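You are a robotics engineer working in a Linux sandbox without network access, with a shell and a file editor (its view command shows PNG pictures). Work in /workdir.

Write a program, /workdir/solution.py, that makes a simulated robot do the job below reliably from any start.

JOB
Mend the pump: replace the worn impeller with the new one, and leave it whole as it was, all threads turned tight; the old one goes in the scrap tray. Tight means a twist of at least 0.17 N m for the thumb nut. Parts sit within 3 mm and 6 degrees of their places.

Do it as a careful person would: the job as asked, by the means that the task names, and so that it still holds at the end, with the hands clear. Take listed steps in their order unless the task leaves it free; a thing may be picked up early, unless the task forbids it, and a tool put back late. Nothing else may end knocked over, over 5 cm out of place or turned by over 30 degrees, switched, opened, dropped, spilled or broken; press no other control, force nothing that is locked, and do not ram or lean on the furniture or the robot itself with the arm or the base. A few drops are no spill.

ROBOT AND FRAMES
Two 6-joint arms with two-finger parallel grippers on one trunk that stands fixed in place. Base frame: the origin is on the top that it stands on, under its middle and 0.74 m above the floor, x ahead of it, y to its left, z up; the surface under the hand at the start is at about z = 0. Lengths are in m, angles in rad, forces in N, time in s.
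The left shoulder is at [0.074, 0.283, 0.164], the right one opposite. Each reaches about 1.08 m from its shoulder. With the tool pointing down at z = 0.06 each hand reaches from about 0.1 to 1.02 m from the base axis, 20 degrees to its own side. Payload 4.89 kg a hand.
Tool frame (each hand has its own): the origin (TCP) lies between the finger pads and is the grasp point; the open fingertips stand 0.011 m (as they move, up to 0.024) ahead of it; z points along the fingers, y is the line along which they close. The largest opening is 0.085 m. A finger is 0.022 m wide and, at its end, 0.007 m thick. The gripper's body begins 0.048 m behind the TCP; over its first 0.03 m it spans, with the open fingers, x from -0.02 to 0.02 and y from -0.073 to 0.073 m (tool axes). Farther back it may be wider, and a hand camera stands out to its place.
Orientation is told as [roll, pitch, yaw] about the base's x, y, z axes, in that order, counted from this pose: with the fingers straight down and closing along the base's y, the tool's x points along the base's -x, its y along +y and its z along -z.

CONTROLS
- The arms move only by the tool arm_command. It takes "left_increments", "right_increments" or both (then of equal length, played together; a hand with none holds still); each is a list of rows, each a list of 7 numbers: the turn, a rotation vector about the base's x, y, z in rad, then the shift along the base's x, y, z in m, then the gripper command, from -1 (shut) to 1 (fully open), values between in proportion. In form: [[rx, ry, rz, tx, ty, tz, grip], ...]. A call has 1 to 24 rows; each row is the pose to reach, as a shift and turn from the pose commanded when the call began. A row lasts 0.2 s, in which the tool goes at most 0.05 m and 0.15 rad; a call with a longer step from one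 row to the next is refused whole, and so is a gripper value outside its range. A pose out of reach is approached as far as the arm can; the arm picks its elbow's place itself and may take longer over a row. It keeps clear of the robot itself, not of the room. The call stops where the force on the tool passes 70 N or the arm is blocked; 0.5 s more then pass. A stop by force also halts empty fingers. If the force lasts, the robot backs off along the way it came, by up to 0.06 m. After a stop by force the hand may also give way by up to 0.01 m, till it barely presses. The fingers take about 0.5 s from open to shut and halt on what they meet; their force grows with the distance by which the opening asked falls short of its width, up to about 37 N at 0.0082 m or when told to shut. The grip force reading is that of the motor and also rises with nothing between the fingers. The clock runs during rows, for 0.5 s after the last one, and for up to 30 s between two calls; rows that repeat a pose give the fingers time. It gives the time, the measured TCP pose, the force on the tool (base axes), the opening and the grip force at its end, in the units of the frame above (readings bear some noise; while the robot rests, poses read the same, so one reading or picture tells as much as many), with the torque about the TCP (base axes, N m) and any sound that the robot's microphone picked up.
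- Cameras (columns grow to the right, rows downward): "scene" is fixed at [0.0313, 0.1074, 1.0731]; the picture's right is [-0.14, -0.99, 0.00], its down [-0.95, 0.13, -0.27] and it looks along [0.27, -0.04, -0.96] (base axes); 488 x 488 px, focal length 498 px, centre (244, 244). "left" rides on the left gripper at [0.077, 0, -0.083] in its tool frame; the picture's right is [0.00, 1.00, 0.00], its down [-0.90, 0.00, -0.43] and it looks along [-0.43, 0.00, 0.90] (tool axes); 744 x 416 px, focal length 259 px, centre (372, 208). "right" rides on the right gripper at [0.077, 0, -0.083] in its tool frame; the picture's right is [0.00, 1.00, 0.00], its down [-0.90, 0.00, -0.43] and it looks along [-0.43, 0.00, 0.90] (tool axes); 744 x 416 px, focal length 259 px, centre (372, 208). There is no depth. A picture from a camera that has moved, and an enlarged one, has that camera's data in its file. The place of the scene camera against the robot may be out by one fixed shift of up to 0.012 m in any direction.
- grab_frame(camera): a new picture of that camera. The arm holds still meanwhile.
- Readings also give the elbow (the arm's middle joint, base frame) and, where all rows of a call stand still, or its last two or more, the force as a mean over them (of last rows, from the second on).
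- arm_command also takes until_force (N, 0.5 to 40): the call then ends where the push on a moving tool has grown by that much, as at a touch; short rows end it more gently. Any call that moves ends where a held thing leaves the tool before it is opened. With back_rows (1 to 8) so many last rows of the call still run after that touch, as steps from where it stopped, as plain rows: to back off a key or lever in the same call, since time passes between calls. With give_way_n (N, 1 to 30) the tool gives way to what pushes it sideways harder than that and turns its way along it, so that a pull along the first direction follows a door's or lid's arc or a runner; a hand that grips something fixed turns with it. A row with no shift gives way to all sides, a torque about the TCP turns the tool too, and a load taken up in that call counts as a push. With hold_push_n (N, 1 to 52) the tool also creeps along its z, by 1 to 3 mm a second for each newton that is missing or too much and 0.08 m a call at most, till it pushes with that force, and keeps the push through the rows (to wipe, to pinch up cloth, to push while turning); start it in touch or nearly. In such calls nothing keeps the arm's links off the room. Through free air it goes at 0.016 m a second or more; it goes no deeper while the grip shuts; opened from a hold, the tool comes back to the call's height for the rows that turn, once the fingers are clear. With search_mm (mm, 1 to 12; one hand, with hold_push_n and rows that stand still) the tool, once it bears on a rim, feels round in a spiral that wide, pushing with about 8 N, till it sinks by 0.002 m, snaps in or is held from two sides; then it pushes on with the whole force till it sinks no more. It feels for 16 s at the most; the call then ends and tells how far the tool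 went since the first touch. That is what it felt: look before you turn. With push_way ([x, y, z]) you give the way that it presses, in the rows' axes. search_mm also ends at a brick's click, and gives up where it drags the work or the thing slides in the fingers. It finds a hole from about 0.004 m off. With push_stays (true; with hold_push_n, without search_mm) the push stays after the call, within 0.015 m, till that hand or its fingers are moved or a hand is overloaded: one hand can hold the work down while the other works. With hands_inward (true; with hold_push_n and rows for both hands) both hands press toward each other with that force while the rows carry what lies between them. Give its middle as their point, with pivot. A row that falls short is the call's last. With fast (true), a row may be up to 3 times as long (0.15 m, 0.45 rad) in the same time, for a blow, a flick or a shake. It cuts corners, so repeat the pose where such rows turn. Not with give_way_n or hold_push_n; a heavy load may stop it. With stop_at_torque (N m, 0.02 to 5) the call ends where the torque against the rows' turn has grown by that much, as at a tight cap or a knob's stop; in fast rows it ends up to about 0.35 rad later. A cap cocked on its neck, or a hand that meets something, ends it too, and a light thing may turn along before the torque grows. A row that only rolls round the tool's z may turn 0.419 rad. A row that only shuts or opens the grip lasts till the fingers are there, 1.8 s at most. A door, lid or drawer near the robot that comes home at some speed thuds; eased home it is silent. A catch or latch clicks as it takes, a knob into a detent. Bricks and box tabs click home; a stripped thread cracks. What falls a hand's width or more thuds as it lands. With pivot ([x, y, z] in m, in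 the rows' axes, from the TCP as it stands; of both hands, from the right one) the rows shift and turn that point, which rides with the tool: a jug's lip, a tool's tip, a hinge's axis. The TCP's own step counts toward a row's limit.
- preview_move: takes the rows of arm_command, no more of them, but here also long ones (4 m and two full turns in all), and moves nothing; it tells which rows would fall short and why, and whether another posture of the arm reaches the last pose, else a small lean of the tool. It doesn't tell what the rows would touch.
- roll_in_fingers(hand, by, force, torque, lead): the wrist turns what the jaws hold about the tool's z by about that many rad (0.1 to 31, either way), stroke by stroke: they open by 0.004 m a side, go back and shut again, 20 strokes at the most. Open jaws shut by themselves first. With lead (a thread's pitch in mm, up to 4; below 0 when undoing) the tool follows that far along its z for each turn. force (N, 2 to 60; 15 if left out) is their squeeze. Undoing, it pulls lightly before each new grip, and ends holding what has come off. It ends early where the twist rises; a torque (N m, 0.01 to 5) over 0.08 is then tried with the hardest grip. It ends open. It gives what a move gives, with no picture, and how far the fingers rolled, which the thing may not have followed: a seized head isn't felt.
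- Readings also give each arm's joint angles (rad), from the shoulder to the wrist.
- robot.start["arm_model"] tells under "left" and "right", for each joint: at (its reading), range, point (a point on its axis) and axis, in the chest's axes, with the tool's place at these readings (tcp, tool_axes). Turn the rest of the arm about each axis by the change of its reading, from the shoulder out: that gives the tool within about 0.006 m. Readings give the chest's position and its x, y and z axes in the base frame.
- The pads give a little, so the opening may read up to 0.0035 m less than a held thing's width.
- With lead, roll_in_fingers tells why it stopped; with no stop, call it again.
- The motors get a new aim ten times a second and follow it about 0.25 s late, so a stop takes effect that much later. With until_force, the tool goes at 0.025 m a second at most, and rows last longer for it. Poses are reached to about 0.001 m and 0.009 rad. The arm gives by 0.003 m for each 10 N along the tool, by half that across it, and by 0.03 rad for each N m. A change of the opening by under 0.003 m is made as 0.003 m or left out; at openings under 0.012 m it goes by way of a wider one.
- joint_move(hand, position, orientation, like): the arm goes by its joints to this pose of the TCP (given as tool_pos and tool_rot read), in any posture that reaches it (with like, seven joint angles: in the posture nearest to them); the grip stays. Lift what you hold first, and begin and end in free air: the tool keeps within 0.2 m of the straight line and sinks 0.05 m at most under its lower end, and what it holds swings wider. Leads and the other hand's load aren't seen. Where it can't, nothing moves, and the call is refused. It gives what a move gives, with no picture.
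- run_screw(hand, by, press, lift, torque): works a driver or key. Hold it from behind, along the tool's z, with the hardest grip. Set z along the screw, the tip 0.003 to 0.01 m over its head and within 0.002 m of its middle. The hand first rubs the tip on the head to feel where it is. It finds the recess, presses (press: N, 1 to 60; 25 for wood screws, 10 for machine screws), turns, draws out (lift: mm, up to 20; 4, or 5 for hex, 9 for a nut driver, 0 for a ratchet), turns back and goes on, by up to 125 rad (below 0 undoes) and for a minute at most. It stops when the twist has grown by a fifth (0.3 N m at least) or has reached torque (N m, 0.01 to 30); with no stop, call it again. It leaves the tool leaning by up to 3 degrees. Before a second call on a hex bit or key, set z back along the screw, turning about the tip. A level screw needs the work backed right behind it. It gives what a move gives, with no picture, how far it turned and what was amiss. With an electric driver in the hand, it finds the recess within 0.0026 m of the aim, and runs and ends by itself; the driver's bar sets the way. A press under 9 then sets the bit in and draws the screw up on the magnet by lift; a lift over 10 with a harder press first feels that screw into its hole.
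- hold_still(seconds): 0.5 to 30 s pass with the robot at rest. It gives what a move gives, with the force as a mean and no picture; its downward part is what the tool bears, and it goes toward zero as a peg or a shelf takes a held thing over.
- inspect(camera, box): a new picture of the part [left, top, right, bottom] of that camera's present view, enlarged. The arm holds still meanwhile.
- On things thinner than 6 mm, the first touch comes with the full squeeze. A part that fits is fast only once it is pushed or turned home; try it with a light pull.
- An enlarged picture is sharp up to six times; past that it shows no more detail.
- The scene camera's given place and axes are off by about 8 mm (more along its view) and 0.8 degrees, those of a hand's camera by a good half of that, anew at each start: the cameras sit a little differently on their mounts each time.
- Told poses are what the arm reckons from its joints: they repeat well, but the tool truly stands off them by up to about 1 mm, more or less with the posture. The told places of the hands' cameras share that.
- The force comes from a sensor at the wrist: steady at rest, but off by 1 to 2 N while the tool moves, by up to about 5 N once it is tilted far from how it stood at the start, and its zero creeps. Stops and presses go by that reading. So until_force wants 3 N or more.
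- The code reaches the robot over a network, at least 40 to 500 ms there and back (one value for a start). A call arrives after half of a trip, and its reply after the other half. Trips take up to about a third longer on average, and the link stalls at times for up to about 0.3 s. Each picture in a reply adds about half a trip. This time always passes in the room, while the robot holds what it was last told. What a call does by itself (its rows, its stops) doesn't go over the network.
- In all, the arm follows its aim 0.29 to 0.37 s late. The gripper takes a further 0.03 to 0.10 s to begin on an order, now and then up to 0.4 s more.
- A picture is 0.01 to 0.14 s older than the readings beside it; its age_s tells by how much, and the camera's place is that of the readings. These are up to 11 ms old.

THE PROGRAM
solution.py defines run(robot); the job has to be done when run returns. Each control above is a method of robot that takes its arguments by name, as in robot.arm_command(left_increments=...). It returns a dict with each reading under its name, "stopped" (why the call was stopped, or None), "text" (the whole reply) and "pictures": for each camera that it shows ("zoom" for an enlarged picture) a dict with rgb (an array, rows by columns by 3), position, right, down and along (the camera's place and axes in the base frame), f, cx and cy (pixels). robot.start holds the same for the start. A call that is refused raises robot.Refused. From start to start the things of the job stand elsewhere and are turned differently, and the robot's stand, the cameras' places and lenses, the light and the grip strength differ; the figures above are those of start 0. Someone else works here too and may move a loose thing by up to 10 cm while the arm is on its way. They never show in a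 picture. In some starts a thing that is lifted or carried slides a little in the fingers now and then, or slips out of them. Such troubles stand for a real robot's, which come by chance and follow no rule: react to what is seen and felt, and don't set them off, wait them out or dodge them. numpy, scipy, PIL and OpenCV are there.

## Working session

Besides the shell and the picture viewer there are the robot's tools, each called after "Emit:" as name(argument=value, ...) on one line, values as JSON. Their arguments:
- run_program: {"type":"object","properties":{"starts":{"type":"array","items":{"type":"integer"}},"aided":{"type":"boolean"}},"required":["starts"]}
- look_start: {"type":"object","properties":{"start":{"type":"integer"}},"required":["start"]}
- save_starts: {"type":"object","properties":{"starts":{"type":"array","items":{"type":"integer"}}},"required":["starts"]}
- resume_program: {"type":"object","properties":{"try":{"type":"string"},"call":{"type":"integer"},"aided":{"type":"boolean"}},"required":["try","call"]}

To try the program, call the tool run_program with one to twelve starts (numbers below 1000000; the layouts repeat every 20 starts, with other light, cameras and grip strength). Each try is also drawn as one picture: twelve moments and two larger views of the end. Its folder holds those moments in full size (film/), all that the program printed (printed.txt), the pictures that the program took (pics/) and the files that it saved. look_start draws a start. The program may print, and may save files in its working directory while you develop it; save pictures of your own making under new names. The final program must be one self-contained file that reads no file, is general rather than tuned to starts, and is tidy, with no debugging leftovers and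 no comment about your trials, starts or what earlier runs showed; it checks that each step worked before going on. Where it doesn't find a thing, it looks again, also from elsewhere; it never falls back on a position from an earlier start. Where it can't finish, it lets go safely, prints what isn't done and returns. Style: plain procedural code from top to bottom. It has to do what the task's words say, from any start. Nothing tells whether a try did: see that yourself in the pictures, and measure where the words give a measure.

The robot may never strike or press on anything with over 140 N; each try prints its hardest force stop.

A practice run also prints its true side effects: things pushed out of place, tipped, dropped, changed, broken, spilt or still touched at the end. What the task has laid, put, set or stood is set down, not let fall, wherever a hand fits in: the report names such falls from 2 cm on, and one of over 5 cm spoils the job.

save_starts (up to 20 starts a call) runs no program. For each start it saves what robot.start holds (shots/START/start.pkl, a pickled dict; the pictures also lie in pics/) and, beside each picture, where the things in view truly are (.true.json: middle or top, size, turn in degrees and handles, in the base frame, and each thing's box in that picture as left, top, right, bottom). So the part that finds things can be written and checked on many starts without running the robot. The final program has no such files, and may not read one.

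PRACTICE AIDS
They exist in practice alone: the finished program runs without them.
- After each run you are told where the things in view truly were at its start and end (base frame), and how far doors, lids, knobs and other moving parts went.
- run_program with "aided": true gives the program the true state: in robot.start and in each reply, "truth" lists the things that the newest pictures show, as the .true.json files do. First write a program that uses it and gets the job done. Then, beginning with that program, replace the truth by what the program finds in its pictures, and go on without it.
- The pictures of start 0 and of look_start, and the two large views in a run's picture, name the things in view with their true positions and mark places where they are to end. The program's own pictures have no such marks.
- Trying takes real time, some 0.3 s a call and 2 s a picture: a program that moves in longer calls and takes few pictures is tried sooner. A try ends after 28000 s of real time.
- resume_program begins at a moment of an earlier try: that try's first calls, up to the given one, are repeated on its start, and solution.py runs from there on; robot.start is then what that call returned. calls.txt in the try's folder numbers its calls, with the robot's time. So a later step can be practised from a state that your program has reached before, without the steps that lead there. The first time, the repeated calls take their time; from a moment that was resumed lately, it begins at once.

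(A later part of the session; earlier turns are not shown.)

Emit:
run_program(starts=[80,83,84,85,88,89,91,92,94,97,98,99], aided=true)

```text
start 80: the program ran to its end; ended at 1781 s after 1318 calls; force stops 0; side effects: none; picture: runs/032_start80/film.png
truly, at the start (base frame, m): roof cooler pump middle [0.213, 0.062, 0.083], turned -113.0 degrees; new impeller middle [0.296, 0.265, 0.021], turned -8.0 degrees; pump cover middle [0.207, 0.064, 0.159], turned -113.0 degrees; thumb nut middle [0.221, 0.098, 0.167], turned -113.0 degrees; thumb nut middle [0.194, 0.031, 0.167], turned -113.0 degrees; pump strainer middle [0.207, 0.064, 0.167], turned -113.0 degrees; scrap top [0.257, -0.187, 0.004], turned -104.0 degrees; pump leaflet middle [0.576, 0.187, 0.133], turned -91.0 degrees
truly, at the end (base frame, m): roof cooler pump middle [0.213, 0.062, 0.083], turned -112.0 degrees; new impeller middle [0.207, 0.065, 0.149], turned 143.0 degrees; pump cover middle [0.206, 0.065, 0.159], turned 69.0 degrees; thumb nut middle [0.22, 0.098, 0.167], turned -177.0 degrees; thumb nut middle [0.194, 0.031, 0.167], turned -80.0 degrees; pump strainer middle [0.207, 0.065, 0.167], turned -111.0 degrees; worn impeller middle [0.254, -0.181, 0.016], turned -60.0 degrees; scrap top [0.257, -0.187, 0.004], turned -104.0 degrees
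Trouble plan: ['lift off the cover', 'fit the new']
Trouble: the cover slipped out of the fingers.
Trouble: the new impeller slipped out of the fingers.
The pump is mended.
END 1318 1781.0 2149

start 83: the program ran to its end; ended at 2056 s after 1469 calls; force stops 0; side effects: cp worn was dropped, not set down; picture: runs/032_start83/film.png
truly, at the start (base frame, m): roof cooler pump middle [0.578, -0.114, 0.083], turned 170.0 degrees; new impeller middle [0.567, -0.377, 0.021], turned -67.0 degrees; pump cover middle [0.579, -0.107, 0.159], turned 170.0 degrees; thumb nut middle [0.614, -0.113, 0.167], turned 170.0 degrees; thumb nut middle [0.543, -0.101, 0.167], turned 170.0 degrees; pump strainer middle [0.579, -0.107, 0.167], turned 170.0 degrees; scrap top [0.513, 0.175, 0.004], turned 110.0 degrees; scrap tray middle [0.513, 0.175, 0.011], turned 110.0 degrees; pump leaflet middle [0.306, -0.125, 0.133], turned 92.0 degrees
truly, at the end (base frame, m): roof cooler pump middle [0.574, -0.113, 0.083], turned 167.0 degrees; new impeller middle [0.576, -0.107, 0.149], turned 139.0 degrees; pump cover middle [0.575, -0.108, 0.159], turned 167.0 degrees; thumb nut middle [0.611, -0.115, 0.167], turned -74.0 degrees; thumb nut middle [0.54, -0.099, 0.167], turned 108.0 degrees; pump strainer middle [0.575, -0.107, 0.167], turned 167.0 degrees; worn impeller middle [0.512, 0.183, 0.016], turned 12.0 degrees; scrap top [0.513, 0.175, 0.004], turned 110.0 degrees
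Trouble plan: ['put the worn', 'fit the new']
Trouble: the worn impeller slipped out of the fingers.
Trouble: the new impeller slipped out of the fingers.
The pump is mended.
END 1469 2056.3 2424

start 84: the program ran to its end; ended at 2229 s after 1469 calls; force stops 0; side effects: none; picture: runs/032_start84/film.png
truly, at the start (base frame, m): roof cooler pump middle [0.204, 0.083, 0.083], turned -88.0 degrees; new impeller middle [0.276, 0.347, 0.021], turned 109.0 degrees; pump cover middle [0.197, 0.083, 0.159], turned -88.0 degrees; thumb nut middle [0.196, 0.119, 0.167], turned -88.0 degrees; thumb nut middle [0.198, 0.047, 0.167], turned -88.0 degrees; pump strainer middle [0.197, 0.083, 0.167], turned -88.0 degrees; scrap top [0.31, -0.196, 0.004], turned -94.0 degrees; pump leaflet middle [0.564, 0.049, 0.133], turned -89.0 degrees; scrap tray middle [0.31, -0.196, 0.011], turned -94.0 degrees
truly, at the end (base frame, m): roof cooler pump middle [0.202, 0.084, 0.083], turned -88.0 degrees; new impeller middle [0.195, 0.083, 0.149], turned 170.0 degrees; pump cover middle [0.195, 0.083, 0.159], turned -88.0 degrees; thumb nut middle [0.194, 0.119, 0.167], turned 36.0 degrees; thumb nut middle [0.197, 0.047, 0.167], turned 0.0 degrees; pump strainer middle [0.196, 0.083, 0.167], turned -87.0 degrees; worn impeller middle [0.307, -0.191, 0.016], turned -61.0 degrees; scrap top [0.31, -0.197, 0.004], turned -94.0 degrees
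Trouble plan: ['snap the', 'take off the strainer']
Trouble: the strainer slipped out of the fingers.
Trouble: the left hand fell short of [0.556 0.098 0.42 ].
Trouble: the strainer slipped out of the fingers.
The pump is mended.
END 1469 2229.3 2631

start 85: the program ran to its end; ended at 1771 s after 1436 calls; force stops 0; side effects: none; picture: runs/032_start85/film.png
truly, at the start (base frame, m): roof cooler pump middle [0.34, 0.043, 0.083], turned -67.0 degrees; new impeller middle [0.328, 0.219, 0.021], turned 6.0 degrees; pump cover middle [0.334, 0.041, 0.159], turned -67.0 degrees; thumb nut middle [0.32, 0.074, 0.167], turned -67.0 degrees; thumb nut middle [0.348, 0.008, 0.167], turned -67.0 degrees; pump strainer middle [0.334, 0.041, 0.167], turned -67.0 degrees; scrap top [0.306, -0.23, 0.004], turned -108.0 degrees; pump leaflet middle [0.555, 0.109, 0.133], turned -83.0 degrees
truly, at the end (base frame, m): roof cooler pump middle [0.34, 0.044, 0.083], turned -68.0 degrees; new impeller middle [0.334, 0.041, 0.149], turned -152.0 degrees; pump cover middle [0.334, 0.041, 0.159], turned -68.0 degrees; thumb nut middle [0.321, 0.075, 0.167], turned -18.0 degrees; thumb nut middle [0.347, 0.008, 0.167], turned -10.0 degrees; pump strainer middle [0.334, 0.041, 0.167], turned -68.0 degrees; worn impeller middle [0.305, -0.223, 0.016], turned -90.0 degrees; scrap top [0.306, -0.23, 0.004], turned -108.0 degrees
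Trouble plan: ['take off the strainer', 'undo the first nut']
Trouble: the strainer slipped out of the fingers.
Trouble: the nut slipped out of the fingers.
The pump is mended.
END 1436 1770.9 2326

start 88: the program ran to its end; ended at 2498 s after 1547 calls; force stops 0; side effects: none; picture: runs/032_start88/film.png
truly, at the start (base frame, m): roof cooler pump middle [0.689, -0.036, 0.083], turned 25.0 degrees; new impeller middle [0.523, -0.19, 0.02], turned -61.0 degrees; pump cover middle [0.691, -0.042, 0.159], turned 25.0 degrees; thumb nut middle [0.659, -0.057, 0.167], turned 25.0 degrees; thumb nut middle [0.724, -0.027, 0.167], turned 25.0 degrees; pump strainer middle [0.691, -0.042, 0.167], turned 25.0 degrees; scrap top [0.524, 0.207, 0.004], turned 122.0 degrees; scrap tray middle [0.524, 0.207, 0.011], turned 122.0 degrees; spares board middle [0.553, -0.333, 0.01], turned 96.0 degrees; teapot crown middle [0.75, 0.29, 0.018], turned 95.0 degrees; pump leaflet middle [0.277, 0.01, 0.133], turned 93.0 degrees
truly, at the end (base frame, m): roof cooler pump middle [0.687, -0.037, 0.083], turned 21.0 degrees; new impeller middle [0.69, -0.043, 0.149], turned 167.0 degrees; pump cover middle [0.69, -0.044, 0.159], turned 21.0 degrees; thumb nut middle [0.656, -0.056, 0.167], turned -43.0 degrees; thumb nut middle [0.723, -0.031, 0.167], turned 101.0 degrees; pump strainer middle [0.69, -0.043, 0.167], turned 21.0 degrees; worn impeller middle [0.526, 0.2, 0.016], turned -80.0 degrees; scrap top [0.524, 0.207, 0.004], turned 122.0 degrees
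Trouble plan: ['snap the', 'lift off the cover']
Trouble: the cover slipped out of the fingers.
Trouble: the strainer slipped out of the fingers.
Trouble: the strainer slipped out of the fingers.
The pump is mended.
END 1547 2497.9 2888

start 89: the program ran to its end; ended at 2307 s after 1355 calls; force stops 0; side effects: none; picture: runs/032_start89/film.png
truly, at the start (base frame, m): roof cooler pump middle [0.654, -0.066, 0.083], turned 140.0 degrees; new impeller middle [0.633, -0.328, 0.021], turned -134.0 degrees; pump cover middle [0.658, -0.061, 0.159], turned 140.0 degrees; thumb nut middle [0.686, -0.085, 0.167], turned 140.0 degrees; thumb nut middle [0.631, -0.038, 0.167], turned 140.0 degrees; pump strainer middle [0.658, -0.061, 0.167], turned 140.0 degrees; scrap top [0.505, 0.17, 0.004], turned 56.0 degrees; spares board middle [0.548, -0.388, 0.01], turned 85.0 degrees; pump leaflet middle [0.284, -0.028, 0.133], turned 90.0 degrees; scrap tray middle [0.505, 0.17, 0.011], turned 56.0 degrees
truly, at the end (base frame, m): roof cooler pump middle [0.654, -0.066, 0.083], turned 141.0 degrees; new impeller middle [0.658, -0.06, 0.149], turned 6.0 degrees; pump cover middle [0.657, -0.06, 0.159], turned 141.0 degrees; thumb nut middle [0.686, -0.084, 0.167], turned 100.0 degrees; thumb nut middle [0.63, -0.038, 0.167], turned 18.0 degrees; pump strainer middle [0.658, -0.061, 0.167], turned 110.0 degrees; worn impeller middle [0.507, 0.177, 0.016], turned -90.0 degrees; scrap top [0.505, 0.17, 0.004], turned 56.0 degrees
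Trouble plan: ['take off the strainer', 'snap the']
Trouble: the strainer slipped out of the fingers.
Trouble: the strainer slipped out of the fingers.
The pump is mended.
END 1355 2307.1 2605

start 91: the program ran to its end; ended at 2520 s after 1409 calls; force stops 0; side effects: cp worn was dropped, not set down; picture: runs/032_start91/film.png
truly, at the start (base frame, m): roof cooler pump middle [0.18, -0.088, 0.083], turned 82.0 degrees; new impeller middle [-0.104, -0.227, 0.021], turned -150.0 degrees; pump cover middle [0.186, -0.089, 0.159], turned 82.0 degrees; thumb nut middle [0.182, -0.124, 0.167], turned 82.0 degrees; thumb nut middle [0.191, -0.053, 0.167], turned 82.0 degrees; pump strainer middle [0.186, -0.089, 0.167], turned 82.0 degrees; scrap top [0.156, 0.165, 0.004], turned 33.0 degrees; teapot crown middle [0.382, 0.028, 0.018], turned 51.0 degrees
truly, at the end (base frame, m): roof cooler pump middle [0.179, -0.089, 0.083], turned 83.0 degrees; new impeller middle [0.185, -0.09, 0.149], turned 120.0 degrees; pump cover middle [0.185, -0.09, 0.159], turned 83.0 degrees; thumb nut middle [0.182, -0.125, 0.167], turned -64.0 degrees; thumb nut middle [0.19, -0.054, 0.167], turned -2.0 degrees; pump strainer middle [0.186, -0.09, 0.167], turned -66.0 degrees; worn impeller middle [0.153, 0.16, 0.016], turned -113.0 degrees; scrap top [0.156, 0.165, 0.004], turned 33.0 degrees
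Trouble plan: ['put the worn', 'fit the new']
Trouble: the strainer slipped out of the fingers.
Trouble: the worn impeller slipped out of the fingers.
Trouble: the new impeller slipped out of the fingers.
The pump is mended.
END 1409 2519.4 2894

start 92: the program ran to its end; ended at 1720 s after 1328 calls; force stops 0; side effects: none; picture: runs/032_start92/film.png
truly, at the start (base frame, m): roof cooler pump middle [0.182, 0.009, 0.083], turned -71.0 degrees; new impeller middle [0.249, 0.192, 0.019], turned -95.0 degrees; pump cover middle [0.176, 0.007, 0.159], turned -71.0 degrees; thumb nut middle [0.165, 0.041, 0.167], turned -71.0 degrees; pump strainer middle [0.176, 0.007, 0.167], turned -71.0 degrees; scrap top [0.33, -0.212, 0.004], turned -69.0 degrees; pump leaflet middle [0.56, 0.079, 0.133], turned -95.0 degrees
truly, at the end (base frame, m): roof cooler pump middle [0.184, 0.008, 0.083], turned -74.0 degrees; new impeller middle [0.177, 0.006, 0.149], turned -15.0 degrees; pump cover middle [0.177, 0.006, 0.159], turned 106.0 degrees; thumb nut middle [0.168, 0.041, 0.167], turned -87.0 degrees; thumb nut middle [0.187, -0.028, 0.167], turned 50.0 degrees; pump strainer middle [0.177, 0.006, 0.167], turned -74.0 degrees; worn impeller middle [0.329, -0.207, 0.016], turned -91.0 degrees; scrap top [0.33, -0.212, 0.004], turned -69.0 degrees
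Trouble plan: ['snap the', 'lift off the cover']
Trouble: the cover slipped out of the fingers.
Trouble: the strainer slipped out of the fingers.
The pump is mended.
END 1328 1720.3 2110

start 94: the program ran to its end; ended at 1087 s after 897 calls; force stops 0; side effects: none; picture: runs/032_start94/film.png
truly, at the start (base frame, m): roof cooler pump middle [0.256, 0.078, 0.083], turned -111.0 degrees; new impeller middle [0.293, 0.282, 0.021], turned 3.0 degrees; pump cover middle [0.25, 0.081, 0.159], turned -111.0 degrees; thumb nut middle [0.263, 0.114, 0.167], turned -111.0 degrees; thumb nut middle [0.237, 0.047, 0.167], turned -111.0 degrees; pump strainer middle [0.25, 0.081, 0.167], turned -111.0 degrees; scrap top [0.271, -0.113, 0.004], turned -96.0 degrees; pump leaflet middle [0.57, 0.086, 0.133], turned -94.0 degrees; scrap tray middle [0.271, -0.113, 0.011], turned -96.0 degrees
truly, at the end (base frame, m): roof cooler pump middle [0.256, 0.076, 0.083], turned -114.0 degrees; new impeller middle [0.25, 0.078, 0.149], turned -18.0 degrees; pump cover middle [0.12, -0.12, 0.009], turned -114.0 degrees; thumb nut middle [-0.021, 0.159, 0.013], turned 108.0 degrees; thumb nut middle [0.42, -0.24, 0.013], turned -84.0 degrees; pump strainer middle [0.5, 0.421, 0.036], turned -112.0 degrees; worn impeller middle [0.273, -0.109, 0.016], turned 85.0 degrees; scrap top [0.27, -0.112, 0.004], turned -97.0 degrees
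Trouble plan: ['put the cover', 'put the worn']
Trouble: the nut slipped out of the fingers.
Trouble: the worn impeller slipped out of the fingers.
Trouble: the pump was not found.
Trouble: there is no room for the cover.
Trouble: there is no room for the cover.
Trouble: there is no room for the cover.
Trouble: there is no room for the cover.
Not done: put the cover back; tighten the second nut; tighten the first nut; snap the strainer on; clear the hands.
END 897 1087.0 1240

start 97: the program ran to its end; ended at 2250 s after 1400 calls; force stops 0; side effects: none; picture: runs/032_start97/film.png
truly, at the start (base frame, m): roof cooler pump middle [0.187, 0.037, 0.083], turned -66.0 degrees; new impeller middle [0.173, 0.269, 0.021], turned -158.0 degrees; pump cover middle [0.182, 0.035, 0.159], turned -66.0 degrees; thumb nut middle [0.167, 0.068, 0.167], turned -66.0 degrees; thumb nut middle [0.196, 0.002, 0.167], turned -66.0 degrees; pump strainer middle [0.182, 0.035, 0.167], turned -66.0 degrees; scrap top [0.264, -0.194, 0.004], turned -109.0 degrees; pump leaflet middle [0.573, 0.023, 0.133], turned -93.0 degrees
truly, at the end (base frame, m): roof cooler pump middle [0.187, 0.037, 0.083], turned -64.0 degrees; new impeller middle [0.181, 0.034, 0.149], turned -12.0 degrees; pump cover middle [0.182, 0.034, 0.159], turned -65.0 degrees; thumb nut middle [0.166, 0.066, 0.167], turned 7.0 degrees; thumb nut middle [0.197, 0.001, 0.167], turned 53.0 degrees; pump strainer middle [0.181, 0.034, 0.167], turned -34.0 degrees; worn impeller middle [0.262, -0.188, 0.016], turned -60.0 degrees; scrap top [0.265, -0.194, 0.004], turned -110.0 degrees
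Trouble plan: ['lift off the cover', 'take off the strainer']
Trouble: the strainer slipped out of the fingers.
Trouble: the strainer could not be passed to the other hand.
The pump is mended.
END 1400 2250.1 2726

start 98: the program ran to its end; ended at 2662 s after 1598 calls; force stops 0; side effects: none; picture: runs/032_start98/film.png
truly, at the start (base frame, m): roof cooler pump middle [0.188, 0.087, 0.083], turned -112.0 degrees; new impeller middle [0.249, 0.298, 0.021], turned -157.0 degrees; pump cover middle [0.182, 0.089, 0.159], turned -112.0 degrees; thumb nut middle [0.195, 0.122, 0.167], turned -112.0 degrees; thumb nut middle [0.168, 0.056, 0.167], turned -112.0 degrees; pump strainer middle [0.182, 0.089, 0.167], turned -112.0 degrees; scrap top [0.343, -0.169, 0.004], turned -101.0 degrees; pump leaflet middle [0.564, 0.123, 0.133], turned -92.0 degrees; scrap tray middle [0.343, -0.169, 0.011], turned -101.0 degrees; spares board middle [0.292, 0.375, 0.01], turned -77.0 degrees
truly, at the end (base frame, m): roof cooler pump middle [0.188, 0.089, 0.083], turned -109.0 degrees; new impeller middle [0.183, 0.09, 0.149], turned 5.0 degrees; pump cover middle [0.182, 0.091, 0.159], turned -109.0 degrees; thumb nut middle [0.194, 0.125, 0.167], turned -70.0 degrees; thumb nut middle [0.17, 0.057, 0.167], turned -131.0 degrees; pump strainer middle [0.182, 0.091, 0.167], turned 161.0 degrees; worn impeller middle [0.341, -0.165, 0.016], turned -59.0 degrees; scrap top [0.343, -0.17, 0.004], turned -101.0 degrees
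Trouble plan: ['take off the strainer', 'undo the first nut']
Trouble: the strainer slipped out of the fingers.
Trouble: the nut slipped out of the fingers.
The pump is mended.
END 1598 2661.4 3129

start 99: the program ran to its end; ended at 1918 s after 1443 calls; force stops 0; side effects: none; picture: runs/032_start99/film.png
truly, at the start (base frame, m): roof cooler pump middle [0.288, 0.074, 0.083], turned -98.0 degrees; new impeller middle [0.18, 0.206, 0.017], turned -151.0 degrees; pump cover middle [0.282, 0.075, 0.159], turned -98.0 degrees; thumb nut middle [0.287, 0.111, 0.167], turned -98.0 degrees; thumb nut middle [0.277, 0.039, 0.167], turned -98.0 degrees; pump strainer middle [0.282, 0.075, 0.167], turned -98.0 degrees; scrap top [0.369, -0.198, 0.004], turned -75.0 degrees; pump leaflet middle [0.578, 0.061, 0.133], turned -91.0 degrees; scrap tray middle [0.369, -0.198, 0.011], turned -75.0 degrees
truly, at the end (base frame, m): roof cooler pump middle [0.288, 0.074, 0.083], turned -98.0 degrees; new impeller middle [0.281, 0.075, 0.149], turned 105.0 degrees; pump cover middle [0.281, 0.075, 0.159], turned 83.0 degrees; thumb nut middle [0.286, 0.111, 0.167], turned 51.0 degrees; thumb nut middle [0.276, 0.039, 0.167], turned -165.0 degrees; pump strainer middle [0.281, 0.075, 0.167], turned 142.0 degrees; worn impeller middle [0.37, -0.194, 0.016], turned -90.0 degrees; scrap top [0.369, -0.198, 0.004], turned -75.0 degrees
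Trouble plan: ['put the cover', 'take off the strainer']
Trouble: the strainer slipped out of the fingers.
Trouble: the new impeller slipped out of the fingers.
Trouble: the cover slipped out of the fingers.
The pump is mended.
END 1443 1918.3 2314
```

```bash
cd /workdir/runs/032_start94; grep -n "=====" notes.txt; awk '/===== put the cover back/,0' notes.txt | cut -c1-220 | head -120
```

```text
2:   0    0.0 ===== find the things
10:  31   38.5 ===== take off the strainer
44: 124  155.9 ===== measure the pump
93: 198  236.7 ===== undo the first nut
145: 372  440.8 ===== undo the second nut
229: 618  750.0 ===== lift off the cover
239: 657  802.5 ===== put the worn impeller in the scrap tray
287: 757  934.1 ===== fit the new impeller
304: 822 1028.9 ===== put the cover back
 822 1028.9 ===== put the cover back
 829 1036.1       TRUE new impeller (0.25 0.078 0.149) -18 0
 829 1036.1 locate COVER_PLATE 0.8725 [ 0.1193 -0.1187  0.002 ]
 832 1038.7 cover 0.7109 [ 0.1188 -0.1209  0.002 ] 65.92
 836 1042.7 cover 0.7104 [ 0.1196 -0.1191  0.002 ] 66.16
 836 1042.7 pinpoint [ 0.1192 -0.12    0.0038] [65.92   66.1648]
 848 1061.1 grip [ 0.119  -0.1204  0.0295] 0.028
 850 1063.6 preview left hand would fall short: row 6 (row 6: the arm would meet the other arm; short by 0.015 m and 0.0 rad; another posture of the arm reaches the last pose)
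 851 1063.6 preview left hand would fall short: row 6 (row 6: the arm would meet the other arm; short by 0.015 m and 0.0 rad; another posture of the arm reaches the last pose)
 852 1063.6 preview left hand would fall short: row 6 (row 6: the arm would meet the other arm; short by 0.015 m and 0.0 rad; another posture of the arm reaches the last pose)
 853 1063.6 preview left hand would fall short: row 6 (row 6: the arm would meet the other arm; short by 0.015 m and 0.0 rad; another posture of the arm reaches the last pose)
 854 1063.6 preview left hand would fall short: row 6 (row 6: the arm would meet the other arm; short by 0.015 m and 0.0 rad; another posture of the arm reaches the last pose)
 855 1063.6 preview left hand would fall short: row 6 (row 6: the arm would meet the other arm; short by 0.015 m and 0.0 rad; another posture of the arm reaches the last pose)
 856 1063.6 preview left hand would fall short: row 6 (row 6: the arm would meet the other arm; short by 0.015 m and 0.0 rad; another posture of the arm reaches the last pose)
 857 1063.6 preview left hand would fall short: row 6 (row 6: the arm would meet the other arm; short by 0.015 m and 0.0 rad; another posture of the arm reaches the last pose)
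 858 1063.6 preview left hand would fall short: row 6 (row 6: the arm would meet the other arm; short by 0.015 m and 0.0 rad; another posture of the arm reaches the last pose)
 859 1063.6 preview left hand would fall short: row 6 (row 6: the arm would meet the other arm; short by 0.015 m and 0.0 rad; another posture of the arm reaches the last pose)
 860 1063.6 preview left hand would fall short: row 6 (row 6: the arm would meet the other arm; short by 0.015 m and 0.0 rad; another posture of the arm reaches the last pose)
 861 1063.6 preview left hand would fall short: row 6 (row 6: the arm would meet the other arm; short by 0.015 m and 0.0 rad; another posture of the arm reaches the last pose)
 862 1063.6 preview left hand would fall short: row 6 (row 6: the arm would meet the other arm; short by 0.015 m and 0.0 rad; another posture of the arm reaches the last pose)
Traceback (most recent call last):
  File "solution.py", line 1833, in run
    step(*things)
    ~~~~^^^^^^^^^
  File "solution.py", line 1731, in fit_loose_part
    let_go(install(part, seat_loosely), "pump")
           ~~~~~~~^^^^^^^^^^^^^^^^^^^^
  File "solution.py", line 1403, in install
    if part.square and put_on(hand, part):
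                       ~~~~~~^^^^^^^^^^^^
  File "solution.py", line 1726, in seat_loosely
    measure_pump(hand, read_chamber, GASKET_Z, nearest_yaw(hand, state.pump.xy, state.pump.heading + np.pi / 2, np.pi))
    ~~~~~~~~~~~~^^^^^^^^^^^^^^^^^^^^^^^^^^^^^^^^^^^^^^^^^^^^^^^^^^^^^^^^^^^^^^^^^^^^^^^^^^^^^^^^^^^^^^^^^^^^^^^^^^^^^^^
  File "solution.py", line 970, in measure_pump
    find_pump(hand, yaw)
    ~~~~~~~~~^^^^^^^^^^^
  File "solution.py", line 961, in find_pump
    raise Trouble("the pump was not found")
<run_path>.Trouble: the pump was not found
Trouble: the pump was not found.
 863 1063.6 preview left hand would fall short: row 6, 7, 8, 9, 10, 11, 12, 13, 14, 15, 16, 17, 18 (row 6: the arm would meet the other arm; short by 0.015 m and 0.0 rad; another posture of 
 864 1063.6 preview left hand would fall short: row 6, 7, 8, 9, 10, 11, 12, 13, 14, 15, 16, 17, 18 (row 6: the arm would meet the other arm; short by 0.015 m and 0.0 rad; another posture of 
 865 1063.6 preview left hand would fall short: row 6 (row 6: the arm would meet the other arm; short by 0.015 m and 0.0 rad; another posture of the arm reaches the last pose)
 866 1063.6 preview left hand would fall short: row 6 (row 6: the arm would meet the other arm; short by 0.015 m and 0.0 rad; another posture of the arm reaches the last pose)
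 867 1063.6 preview left hand would fall short: row 6 (row 6: the arm would meet the other arm; short by 0.015 m and 0.0 rad; another posture of the arm reaches the last pose)
Traceback (most recent call last):
  File "solution.py", line 1832, in run
    stand_back()
    ~~~~~~~~~~^^
  File "solution.py", line 1791, in stand_back
    put_aside(hand)
    ~~~~~~~~~^^^^^^
  File "solution.py", line 1211, in put_aside
    raise Trouble("there is no room for the %s" % part.name)
<run_path>.Trouble: there is no room for the cover
Trouble: there is no room for the cover.
 868 1063.6 preview left hand would fall short: row 6, 7, 8, 9, 10, 11, 12, 13, 14, 15, 16, 17, 18 (row 6: the arm would meet the other arm; short by 0.015 m and 0.0 rad; another posture of 
 869 1063.6 preview left hand would fall short: row 6, 7, 8, 9, 10, 11, 12, 13, 14, 15, 16, 17, 18 (row 6: the arm would meet the other arm; short by 0.015 m and 0.0 rad; another posture of 
 870 1063.6 preview left hand would fall short: row 6 (row 6: the arm would meet the other arm; short by 0.015 m and 0.0 rad; another posture of the arm reaches the last pose)
 871 1063.6 preview left hand would fall short: row 6 (row 6: the arm would meet the other arm; short by 0.015 m and 0.0 rad; another posture of the arm reaches the last pose)
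 872 1063.6 preview left hand would fall short: row 6 (row 6: the arm would meet the other arm; short by 0.015 m and 0.0 rad; another posture of the arm reaches the last pose)
Traceback (most recent call last):
  File "solution.py", line 1832, in run
    stand_back()
    ~~~~~~~~~~^^
  File "solution.py", line 1791, in stand_back
    put_aside(hand)
    ~~~~~~~~~^^^^^^
  File "solution.py", line 1211, in put_aside
    raise Trouble("there is no room for the %s" % part.name)
<run_path>.Trouble: there is no room for the cover
Trouble: there is no room for the cover.
 873 1063.6 preview left hand would fall short: row 6, 7, 8, 9, 10, 11, 12, 13, 14, 15, 16, 17, 18 (row 6: the arm would meet the other arm; short by 0.015 m and 0.0 rad; another posture of 
 874 1063.6 preview left hand would fall short: row 6, 7, 8, 9, 10, 11, 12, 13, 14, 15, 16, 17, 18 (row 6: the arm would meet the other arm; short by 0.015 m and 0.0 rad; another posture of 
 875 1063.6 preview left hand would fall short: row 6 (row 6: the arm would meet the other arm; short by 0.015 m and 0.0 rad; another posture of the arm reaches the last pose)
 876 1063.6 preview left hand would fall short: row 6 (row 6: the arm would meet the other arm; short by 0.015 m and 0.0 rad; another posture of the arm reaches the last pose)
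 877 1063.6 preview left hand would fall short: row 6 (row 6: the arm would meet the other arm; short by 0.015 m and 0.0 rad; another posture of the arm reaches the last pose)
Traceback (most recent call last):
  File "solution.py", line 1832, in run
    stand_back()
    ~~~~~~~~~~^^
  File "solution.py", line 1791, in stand_back
    put_aside(hand)
    ~~~~~~~~~^^^^^^
  File "solution.py", line 1211, in put_aside
    raise Trouble("there is no room for the %s" % part.name)
<run_path>.Trouble: there is no room for the cover
Trouble: there is no room for the cover.
 878 1063.6 preview left hand would fall short: row 6, 7, 8, 9, 10, 11, 12, 13, 14, 15, 16, 17, 18 (row 6: the arm would meet the other arm; short by 0.015 m and 0.0 rad; another posture of 
 879 1063.6 preview left hand would fall short: row 6, 7, 8, 9, 10, 11, 12, 13, 14, 15, 16, 17, 18 (row 6: the arm would meet the other arm; short by 0.015 m and 0.0 rad; another posture of 
 880 1063.6 preview left hand would fall short: row 6 (row 6: the arm would meet the other arm; short by 0.015 m and 0.0 rad; another posture of the arm reaches the last pose)
 881 1063.6 preview left hand would fall short: row 6 (row 6: the arm would meet the other arm; short by 0.015 m and 0.0 rad; another posture of the arm reaches the last pose)
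 882 1063.6 preview left hand would fall short: row 6 (row 6: the arm would meet the other arm; short by 0.015 m and 0.0 rad; another posture of the arm reaches the last pose)
Traceback (most recent call last):
  File "solution.py", line 1832, in run
    stand_back()
    ~~~~~~~~~~^^
  File "solution.py", line 1791, in stand_back
    put_aside(hand)
    ~~~~~~~~~^^^^^^
  File "solution.py", line 1211, in put_aside
    raise Trouble("there is no room for the %s" % part.name)
<run_path>.Trouble: there is no room for the cover
Trouble: there is no room for the cover.
Not done: put the cover back; tighten the second nut; tighten the first nut; snap the strainer on; clear the hands.
 883 1063.6 preview left hand would fall short: row 6, 7, 8, 9, 10, 11, 12, 13, 14, 15, 16, 17, 18 (row 6: the arm would meet the other arm; short by 0.015 m and 0.0 rad; another posture of 
 884 1063.6 preview left hand would fall short: row 6, 7, 8, 9, 10, 11, 12, 13, 14, 15, 16, 17, 18 (row 6: the arm would meet the other arm; short by 0.015 m and 0.0 rad; another posture of 
 885 1063.6 preview left hand would fall short: row 6 (row 6: the arm would meet the other arm; short by 0.015 m and 0.0 rad; another posture of the arm reaches the last pose)
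 886 1063.6 preview left hand would fall short: row 6 (row 6: the arm would meet the other arm; short by 0.015 m and 0.0 rad; another posture of the arm reaches the last pose)
 887 1063.6 preview left hand would fall short: row 6 (row 6: the arm would meet the other arm; short by 0.015 m and 0.0 rad; another posture of the arm reaches the last pose)
END 897 1087.0 1240
```

```bash
cd /workdir/runs; for k in 83 91; do echo "#### $k"; awk '/===== put the worn/,/===== fit the new/' 032_start$k/notes.txt | grep -v "^  File\|^    \|locate GASKET\|locate POST" | cut -c1-220 | head -60; done
```

```text
#### 83
 594  788.1 ===== put the worn impeller in the scrap tray
 602  804.9       TRUE pump cover (0.341 0.24 0.009) 171 0
 602  804.9 locate FLANGE 0.9646 [ 0.577  -0.1066  0.129 ]
 609  811.6 pinpoint [ 0.5765 -0.1074  0.1498] [170.8351 170.9602]
 609  811.6 pump [ 0.5765 -0.1074] 170.9
 620  830.7 grip [ 0.5767 -0.1074  0.1761] 0.014
 628  839.0 locate TRAY 0.7336 [0.5128 0.1662 0.008 ]
 630  841.3 DROP worn impeller [0.5149 0.1424 0.2387]
 631  841.3 HEARD thud
Traceback (most recent call last):
<run_path>.Trouble: the worn impeller slipped out of the fingers
Trouble: the worn impeller slipped out of the fingers.
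 642  859.5       TRUE worn impeller (0.515 0.139 0.016) 91 0
 650  866.7 likely worn impeller 0.8097 [0.515 0.14  0.014]
 664  889.5 shape worn impeller (0.8458 -0.9698) [0.5153 0.1393 0.0033] [0.0104 0.1279 0.9917]
 669  911.6 gather worn impeller left ([0.5154 0.1408 0.0422] -3.3 [ 0.  0. -0.]) True 0
 677  922.7 grip [0.5163 0.1409 0.0423] 0.0137
 686  937.9 locate TRAY 0.7983 [0.5124 0.182  0.008 ]
 690  944.7 down worn impeller [0.5123 0.1823 0.0425]
 693  947.3       TRUE worn impeller (0.512 0.183 0.016) 12 0
 693  947.3 locate IN_TRAY 1.879 [0.5145 0.1785 0.01  ]
 693  947.3 ===== fit the new impeller
#### 91
 619 1071.5 ===== put the worn impeller in the scrap tray
 622 1076.7 preview right hand would fall short: row 12, 13, 14, 15, 16, 17, 18 (row 12: the arm would meet the other arm; short by 0.027 m and 0.017 rad; no clear posture reaches the last p
 623 1076.7 preview right hand would fall short: row 12, 13, 14, 15, 16, 17, 18 (row 12: the arm would meet the other arm; short by 0.027 m and 0.122 rad; no clear posture reaches the last p
 624 1076.7 preview right hand would fall short: row 12, 13, 14, 15, 16, 17, 18 (row 12: the arm would meet the other arm; short by 0.027 m and 0.035 rad; no clear posture reaches the last p
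 625 1076.7 preview right hand would fall short: row 12, 13, 14, 15, 16, 17, 18 (row 12: the arm would meet the other arm; short by 0.027 m and 0.052 rad; no clear posture reaches the last p
 626 1076.7 preview right hand would fall short: row 12, 13, 14, 15, 16, 17, 18 (row 12: the arm would meet the other arm; short by 0.027 m and 0.052 rad; another posture of the arm reaches 
 627 1076.7 preview right hand would fall short: row 12, 13, 14, 15, 16, 17, 18 (row 12: the arm would meet the other arm; short by 0.033 m and 0.105 rad; another posture of the arm reaches 
 628 1076.7 preview right hand would fall short: row 12, 13, 14, 15, 16, 17, 18 (row 12: the arm would meet the other arm; short by 0.027 m and 0.105 rad; no clear posture reaches the last p
 629 1076.7 preview right hand would fall short: row 12, 13, 14, 15, 16, 17, 18 (row 12: the arm would meet the other arm; short by 0.031 m and 0.087 rad; no clear posture reaches the last p
 635 1090.5       TRUE pump cover (0.341 0.341 0.009) -88 0
 635 1090.5 locate FLANGE 0.9641 [ 0.1867 -0.0902  0.129 ]
 642 1100.0 pinpoint [ 0.1857 -0.0897  0.151 ] [82.8286 83.139 ]
 642 1100.0 pump [ 0.1857 -0.0897] 82.98
 648 1116.7 grip [ 0.1861 -0.0902  0.176 ] 0.0141
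 656 1126.7 locate TRAY 0.8376 [0.1522 0.1616 0.008 ]
 659 1131.9 DROP worn impeller [0.152  0.1622 0.1532]
 660 1131.9 HEARD thud
Traceback (most recent call last):
<run_path>.Trouble: the worn impeller slipped out of the fingers
Trouble: the worn impeller slipped out of the fingers.
 672 1157.8       TRUE worn impeller (0.146 0.156 0.016) 60 0
 680 1168.1 likely worn impeller 0.8269 [0.145 0.155 0.014]
 694 1196.3 shape worn impeller (0.8609 -0.9652) [0.1455 0.1568 0.0038] [0.0763 0.085  0.9935]
 697 1212.6 preview right hand would fall short: row 12, 13, 14, 15, 16, 17, 18 (row 12: the arm would meet the other arm; short by 0.024 m and 0.052 rad; another posture of the arm reaches 
 698 1212.6 preview right hand would fall short: row 12, 13, 14, 15, 16, 17, 18 (row 12: the arm would meet the other arm; short by 0.027 m and 0.07 rad; another posture of the arm reaches t
 699 1212.6 preview right hand would fall short: row 12, 13, 14, 15, 16, 17, 18 (row 12: the arm would meet the other arm; short by 0.029 m and 0.087 rad; another posture of the arm reaches 
 700 1212.6 preview right hand would fall short: row 12, 13, 14, 15, 16, 17, 18 (row 12: the arm would meet the other arm; short by 0.023 m and 0.087 rad; another posture of the arm reaches 
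 701 1212.6 preview right hand would fall short: row 12, 13, 14, 15, 16, 17, 18 (row 12: the arm would meet the other arm; short by 0.023 m and 0.105 rad; another posture of the arm reaches 
 702 1212.6 preview right hand would fall short: row 12, 13, 14, 15, 16, 17, 18 (row 12: the arm would meet the other arm; short by 0.024 m and 0.105 rad; another posture of the arm reaches 
 703 1212.6 preview right hand would fall short: row 12, 13, 14, 15, 16, 17, 18 (row 12: the arm would meet the other arm; short by 0.024 m and 0.017 rad; another posture of the arm reaches 
 704 1212.6 preview right hand would fall short: row 12, 13, 14, 15, 16, 17, 18 (row 12: the arm would meet the other arm; short by 0.024 m and 0.017 rad; another posture of the arm reaches 
 705 1212.6 preview right hand would fall short: row 12, 13, 14, 15, 16, 17, 18 (row 12: the arm would meet the other arm; short by 0.023 m and 0.035 rad; another posture of the arm reaches 
 708 1224.3 gather worn impeller left ([0.1464 0.1578 0.0427] 0.9247 [ 0. -0.  0.]) True 0
 716 1238.7 grip [0.1465 0.158  0.0428] 0.0141
 724 1252.9 locate TRAY 0.7877 [0.152 0.159 0.008]
 728 1261.7 down worn impeller [0.1522 0.1587 0.0429]
 731 1265.2       TRUE worn impeller (0.153 0.16 0.016) -113 0
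 731 1265.2 locate IN_TRAY 1.914 [0.1572 0.1607 0.01  ]
 731 1265.2 ===== fit the new impeller
```

```bash
cd /workdir/runs; grep -n -B22 -A14 "^Trouble: the left hand fell short" 032_start84/notes.txt | grep -v "~~\|\^\^" | cut -c1-230; echo; echo "######## 97"; grep -n -B34 -A30 "^Trouble: the strainer could not be passed" 032_start97/notes.txt | grep -v "~~\|\^\^" | cut -c1-230
```

```text
90-    put_aside(take(part))
92-  File "solution.py", line 1339, in take
93-    hand = {"pump": part.take_off, "aside": pick_up}.get(part.place, gather)(part)
94-  File "solution.py", line 1329, in gather
95-    pass_over(hand, part, by_handle, cocked)
97-  File "solution.py", line 1260, in pass_over
98-    if grip(taker, part.underside[2] if by_handle else part.width, pose):
100-  File "solution.py", line 1096, in grip
101-    settle(hand, drawn_back(pose, 0.03))
103-  File "solution.py", line 224, in settle
104-    move(hand, pose)
106-  File "solution.py", line 1974, in move
107-    plain_move(hand, pose)
109-  File "solution.py", line 209, in move
110-    raise OutOfReach("the %s hand fell short of %s" % (hand, np.round(pose[0], 3)))
111-<run_path>.OutOfReach: the left hand fell short of [0.556 0.098 0.42 ]
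112:Trouble: the left hand fell short of [0.556 0.098 0.42 ].
113- 251  406.9 locate BARE_MAT 1 [ 0.1172 -0.1428  0.    ]
114- 255  414.5 down strainer [ 0.1206 -0.1393  0.0763]
115- 261  424.2 ===== measure the pump
116- 267  434.9       TRUE pump strainer (0.164 -0.166 0.036) -52 180
117- 267  434.9       TRUE worn impeller (0.197 0.083 0.149) -89 0
118- 267  434.9 locate FLANGE 0.7849 [0.1988 0.0801 0.129 ]
119- 297  469.5 locate NUT_FACE 1.561 [0.1972 0.0461 0.18  ]
120- 297  469.5 locate NUT_FACE 1.72 [0.1961 0.1195 0.18  ]
121- 297  469.5 locate NUT_FACE 1.715 [0.197  0.0471 0.18  ]
122- 297  469.5 locate NUT_FACE 1.622 [0.1953 0.1199 0.18  ]
123- 297  469.5 locate NUT_FACE 1.584 [0.198  0.0479 0.18  ]
124- 297  469.5 locate NUT_FACE 1.692 [0.1971 0.1213 0.18  ]
125- 297  469.5 locate NUT_FACE 1.309 [0.196  0.0471 0.18  ]
126- 297  469.5 locate NUT_FACE 1.464 [0.1945 0.1207 0.18  ]

######## 97
48-  File "solution.py", line 1973, in move
49-    jaws(hand, 0.0)
51-  File "solution.py", line 254, in jaws
52-    send(hand, [(STILL, STILL)])
54-  File "solution.py", line 169, in send
55-    raise Trouble("the %s slipped out of the fingers" % part.name)
56-<run_path>.Trouble: the strainer slipped out of the fingers
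57-Trouble: the strainer slipped out of the fingers.
58- 102  164.7       TRUE pump strainer (0.08 -0.156 0.036) -180 180
59- 102  164.7       TRUE worn impeller (0.182 0.034 0.149) -65 0
60- 110  173.9 likely strainer 0.2493 [ 0.06  -0.17   0.038]
61- 120  190.8 preview right hand would fall short: row 6 (row 6: the arm would meet the robot's body; short by 0.016 m and 0.314 rad; no clear posture reaches the last pose from here; it does 
62- 121  190.8 preview right hand would fall short: row 18 (row 18: the arm would meet the robot's body; short by 0.035 m and 0.0 rad; no clear posture reaches the last pose from here; it does 
63- 124  198.3 shape strainer (0.9276 -0.6625) [ 0.0797 -0.1552  0.082 ] [ 0.0243 -0.0285 -0.9993]
64- 129  215.1 gather strainer right ([ 0.0717 -0.106   0.086 ] 0.1745 [0. 0. 0.]) False 0
65- 140  231.6 grip [ 0.071  -0.1061  0.0861] 0.0029
66- 145  241.0 preview left hand would fall short: row 6 (row 6: joint 6 at its end (1 is at the shoulder); short by 0.007 m and 0.052 rad; another posture of the arm reaches the last pose)
67-Traceback (most recent call last):
68-  File "solution.py", line 1833, in run
69-    step(*things)
71-  File "solution.py", line 1411, in remove
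72-    put_aside(take(part))
74-  File "solution.py", line 1339, in take
75-    hand = {"pump": part.take_off, "aside": pick_up}.get(part.place, gather)(part)
76-  File "solution.py", line 1329, in gather
77-    pass_over(hand, part, by_handle, cocked)
79-  File "solution.py", line 1271, in pass_over
80-    raise Trouble("the %s could not be passed to the other hand" % part.name)
81-<run_path>.Trouble: the strainer could not be passed to the other hand
82:Trouble: the strainer could not be passed to the other hand.
83- 160  264.1 locate BARE_MAT 0.9912 [ 0.3828 -0.0572  0.    ]
84- 164  271.8 down strainer [ 0.3802 -0.0597  0.086 ]
85- 170  281.8 ===== measure the pump
86- 176  293.2       TRUE pump strainer (0.424 -0.085 0.036) -131 180
87- 176  293.2 locate FLANGE 0.7198 [0.1847 0.0361 0.129 ]
88- 206  332.1 locate NUT_FACE 1.434 [0.1985 0.0023 0.18  ]
89- 206  332.1 locate NUT_FACE 1.646 [0.1662 0.0728 0.18  ]
90- 206  332.1 locate NUT_FACE 1.66 [ 0.1923 -0.0007  0.18  ]
91- 206  332.1 locate NUT_FACE 1.706 [0.1602 0.0698 0.18  ]
92- 206  332.1 locate NUT_FACE 1.556 [ 0.1987 -0.0001  0.18  ]
93- 206  332.1 locate NUT_FACE 1.713 [0.1664 0.0706 0.18  ]
94- 206  332.1 locate NUT_FACE 1.3 [ 0.1963 -0.0031  0.18  ]
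95- 206  332.1 locate NUT_FACE 1.338 [0.1642 0.0676 0.18  ]
96- 206  332.1 locate NUT_FACE 1.505 [ 0.2025 -0.0007  0.18  ]
97- 206  332.1 locate NUT_FACE 1.57 [0.1704 0.0698 0.18  ]
98- 206  332.1 locate NUT_FACE 1.299 [0.2011 0.0007 0.18  ]
99- 206  332.1 locate NUT_FACE 1.67 [0.168  0.0748 0.18  ]
100- 206  332.1 locate NUT_FACE 1.936 [ 0.2007 -0.0079  0.18  ]
101- 206  332.1 locate NUT_FACE 1.483 [0.1672 0.0666 0.18  ]
102- 206  332.1 locate NUT_FACE 1.747 [ 0.1985 -0.0067  0.18  ]
103- 206  332.1 locate NUT_FACE 1.327 [0.1648 0.0672 0.18  ]
104- 206  332.1 locate NUT_FACE 1.861 [ 0.1963 -0.0049  0.18  ]
105- 206  332.1 locate NUT_FACE 1.648 [0.1632 0.069  0.18  ]
106- 206  332.1 locate NUT_FACE 1.462 [0.1979 0.0011 0.18  ]
107- 206  332.1 locate NUT_FACE 1.942 [0.1646 0.0746 0.18  ]
108- 206  332.1 mount left 20 0.1559 1.337 [-5.7182  2.7131 12.8827  3.5569 -2.3112 -3.1256]
109- 206  332.1 pump [0.182 0.035] -65.55 0.07225
110- 214  353.1 locate FLANGE 0.7749 [0.1856 0.0212 0.129 ]
111- 244  391.9 locate NUT_FACE 1.542 [ 0.1983 -0.0034  0.18  ]
112- 244  391.9 locate NUT_FACE 1.379 [0.1667 0.067  0.18  ]
```

```bash
cd /workdir/runs; for d in 032_*; do echo "## $d: $(grep -c 'searched' $d/notes.txt) searches; $(grep -c 'fetch out' $d/notes.txt) fetch; $(grep -c 'by joints' $d/notes.txt) jm; $(grep -c ' gather ' $d/notes.txt) gathers; $(grep -c STOPPED $d/notes.txt) stops"; grep "DROP\|HELD strainer" $d/notes.txt | cut -c1-120; done
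```

```text
## 032_start80: 0 searches; 0 fetch; 0 jm; 3 gathers; 2 stops
 578  734.5 DROP cover [0.2498 0.0548 0.23  ]
 749  994.8 DROP new impeller [0.2955 0.2651 0.2066]
1296 1750.7 HELD strainer [ 0.7 -0.5 46.9] tilt 1 yaw 135 0.0288
## 032_start83: 0 searches; 0 fetch; 0 jm; 4 gathers; 2 stops
 630  841.3 DROP worn impeller [0.5149 0.1424 0.2387]
 741 1025.6 DROP new impeller [ 0.6042 -0.2164  0.2392]
1441 2019.5 HELD strainer [-0.8  0.3 46.7] tilt 0 yaw -75 0.0288
## 032_start84: 0 searches; 0 fetch; 0 jm; 5 gathers; 2 stops
 119  180.8 DROP strainer [0.5407 0.4193 0.23  ]
1316 1988.9 DROP strainer [ 0.4073 -0.0615  0.4042]
1449 2199.3 HELD strainer [-0.4 -0.  47.1] tilt 0 yaw -44.6 0.0288
## 032_start85: 0 searches; 0 fetch; 0 jm; 2 gathers; 3 stops
 112  137.7 DROP strainer [0.3341 0.0394 0.3674]
 480  579.7 DROP nut [ 0.2743 -0.1149  0.2397]
1417 1746.4 HELD strainer [-0.  -0.1 46.6] tilt 1 yaw -165.2 0.0288
## 032_start88: 1 searches; 0 fetch; 0 jm; 5 gathers; 3 stops
 582  882.4 DROP cover [ 0.814  -0.2929  0.23  ]
1267 2005.8 DROP strainer [0.4605 0.0202 0.2832]
1356 2172.5 HELD strainer [ 1.2 -0.2 54.9] tilt 0 yaw -15.2 0.0288
1523 2460.7 HELD strainer [ 0.2  0.2 47. ] tilt 0 yaw -16.4 0.0293
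## 032_start89: 0 searches; 0 fetch; 0 jm; 4 gathers; 2 stops
 115  199.9 DROP strainer [0.7539 0.2696 0.2823]
1259 2135.0 DROP strainer [0.6913 0.2724 0.2823]
1328 2263.4 HELD strainer [ 0.5 -0.4 47.4] tilt 0 yaw 134.4 0.0288
## 032_start91: 1 searches; 0 fetch; 0 jm; 5 gathers; 3 stops
 659 1131.9 DROP worn impeller [0.152  0.1622 0.1532]
 776 1361.5 DROP new impeller [-0.104  -0.2281  0.1719]
1390 2484.6 HELD strainer [ 0.6  0.1 49.4] tilt 0 yaw 45.2 0.0288
## 032_start92: 1 searches; 0 fetch; 0 jm; 3 gathers; 2 stops
 554  680.1 DROP cover [ 0.5477 -0.5058  0.2304]
1233 1590.2 DROP strainer [0.3796 0.1202 0.1956]
1309 1695.1 HELD strainer [ 1.3 -0.5 46.5] tilt 0 yaw -14 0.0288
## 032_start94: 0 searches; 0 fetch; 0 jm; 3 gathers; 1 stops
 692  848.8 DROP worn impeller [ 0.2725 -0.11    0.0835]
## 032_start97: 1 searches; 0 fetch; 0 jm; 3 gathers; 2 stops
  90  145.1 DROP strainer [0.2061 0.0372 0.2832]
1379 2216.6 HELD strainer [ 0.9 -0.1 46.7] tilt 1 yaw -74.9 0.0288
## 032_start98: 0 searches; 0 fetch; 0 jm; 4 gathers; 3 stops
 115  191.9 DROP strainer [0.4786 0.2273 0.3797]
 496  837.4 DROP nut [ 0.2104 -0.012   0.2403]
1579 2629.0 HELD strainer [ 1.  -0.4 47.9] tilt 1 yaw -105.2 0.0288
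## 032_start99: 0 searches; 0 fetch; 0 jm; 4 gathers; 3 stops
 117  153.4 DROP strainer [0.546  0.3056 0.2837]
 861 1131.4 DROP cover [0.3539 0.0669 0.3499]
1417 1884.4 HELD strainer [ 0.8  0.4 47.1] tilt 0 yaw -15.5 0.0288
```

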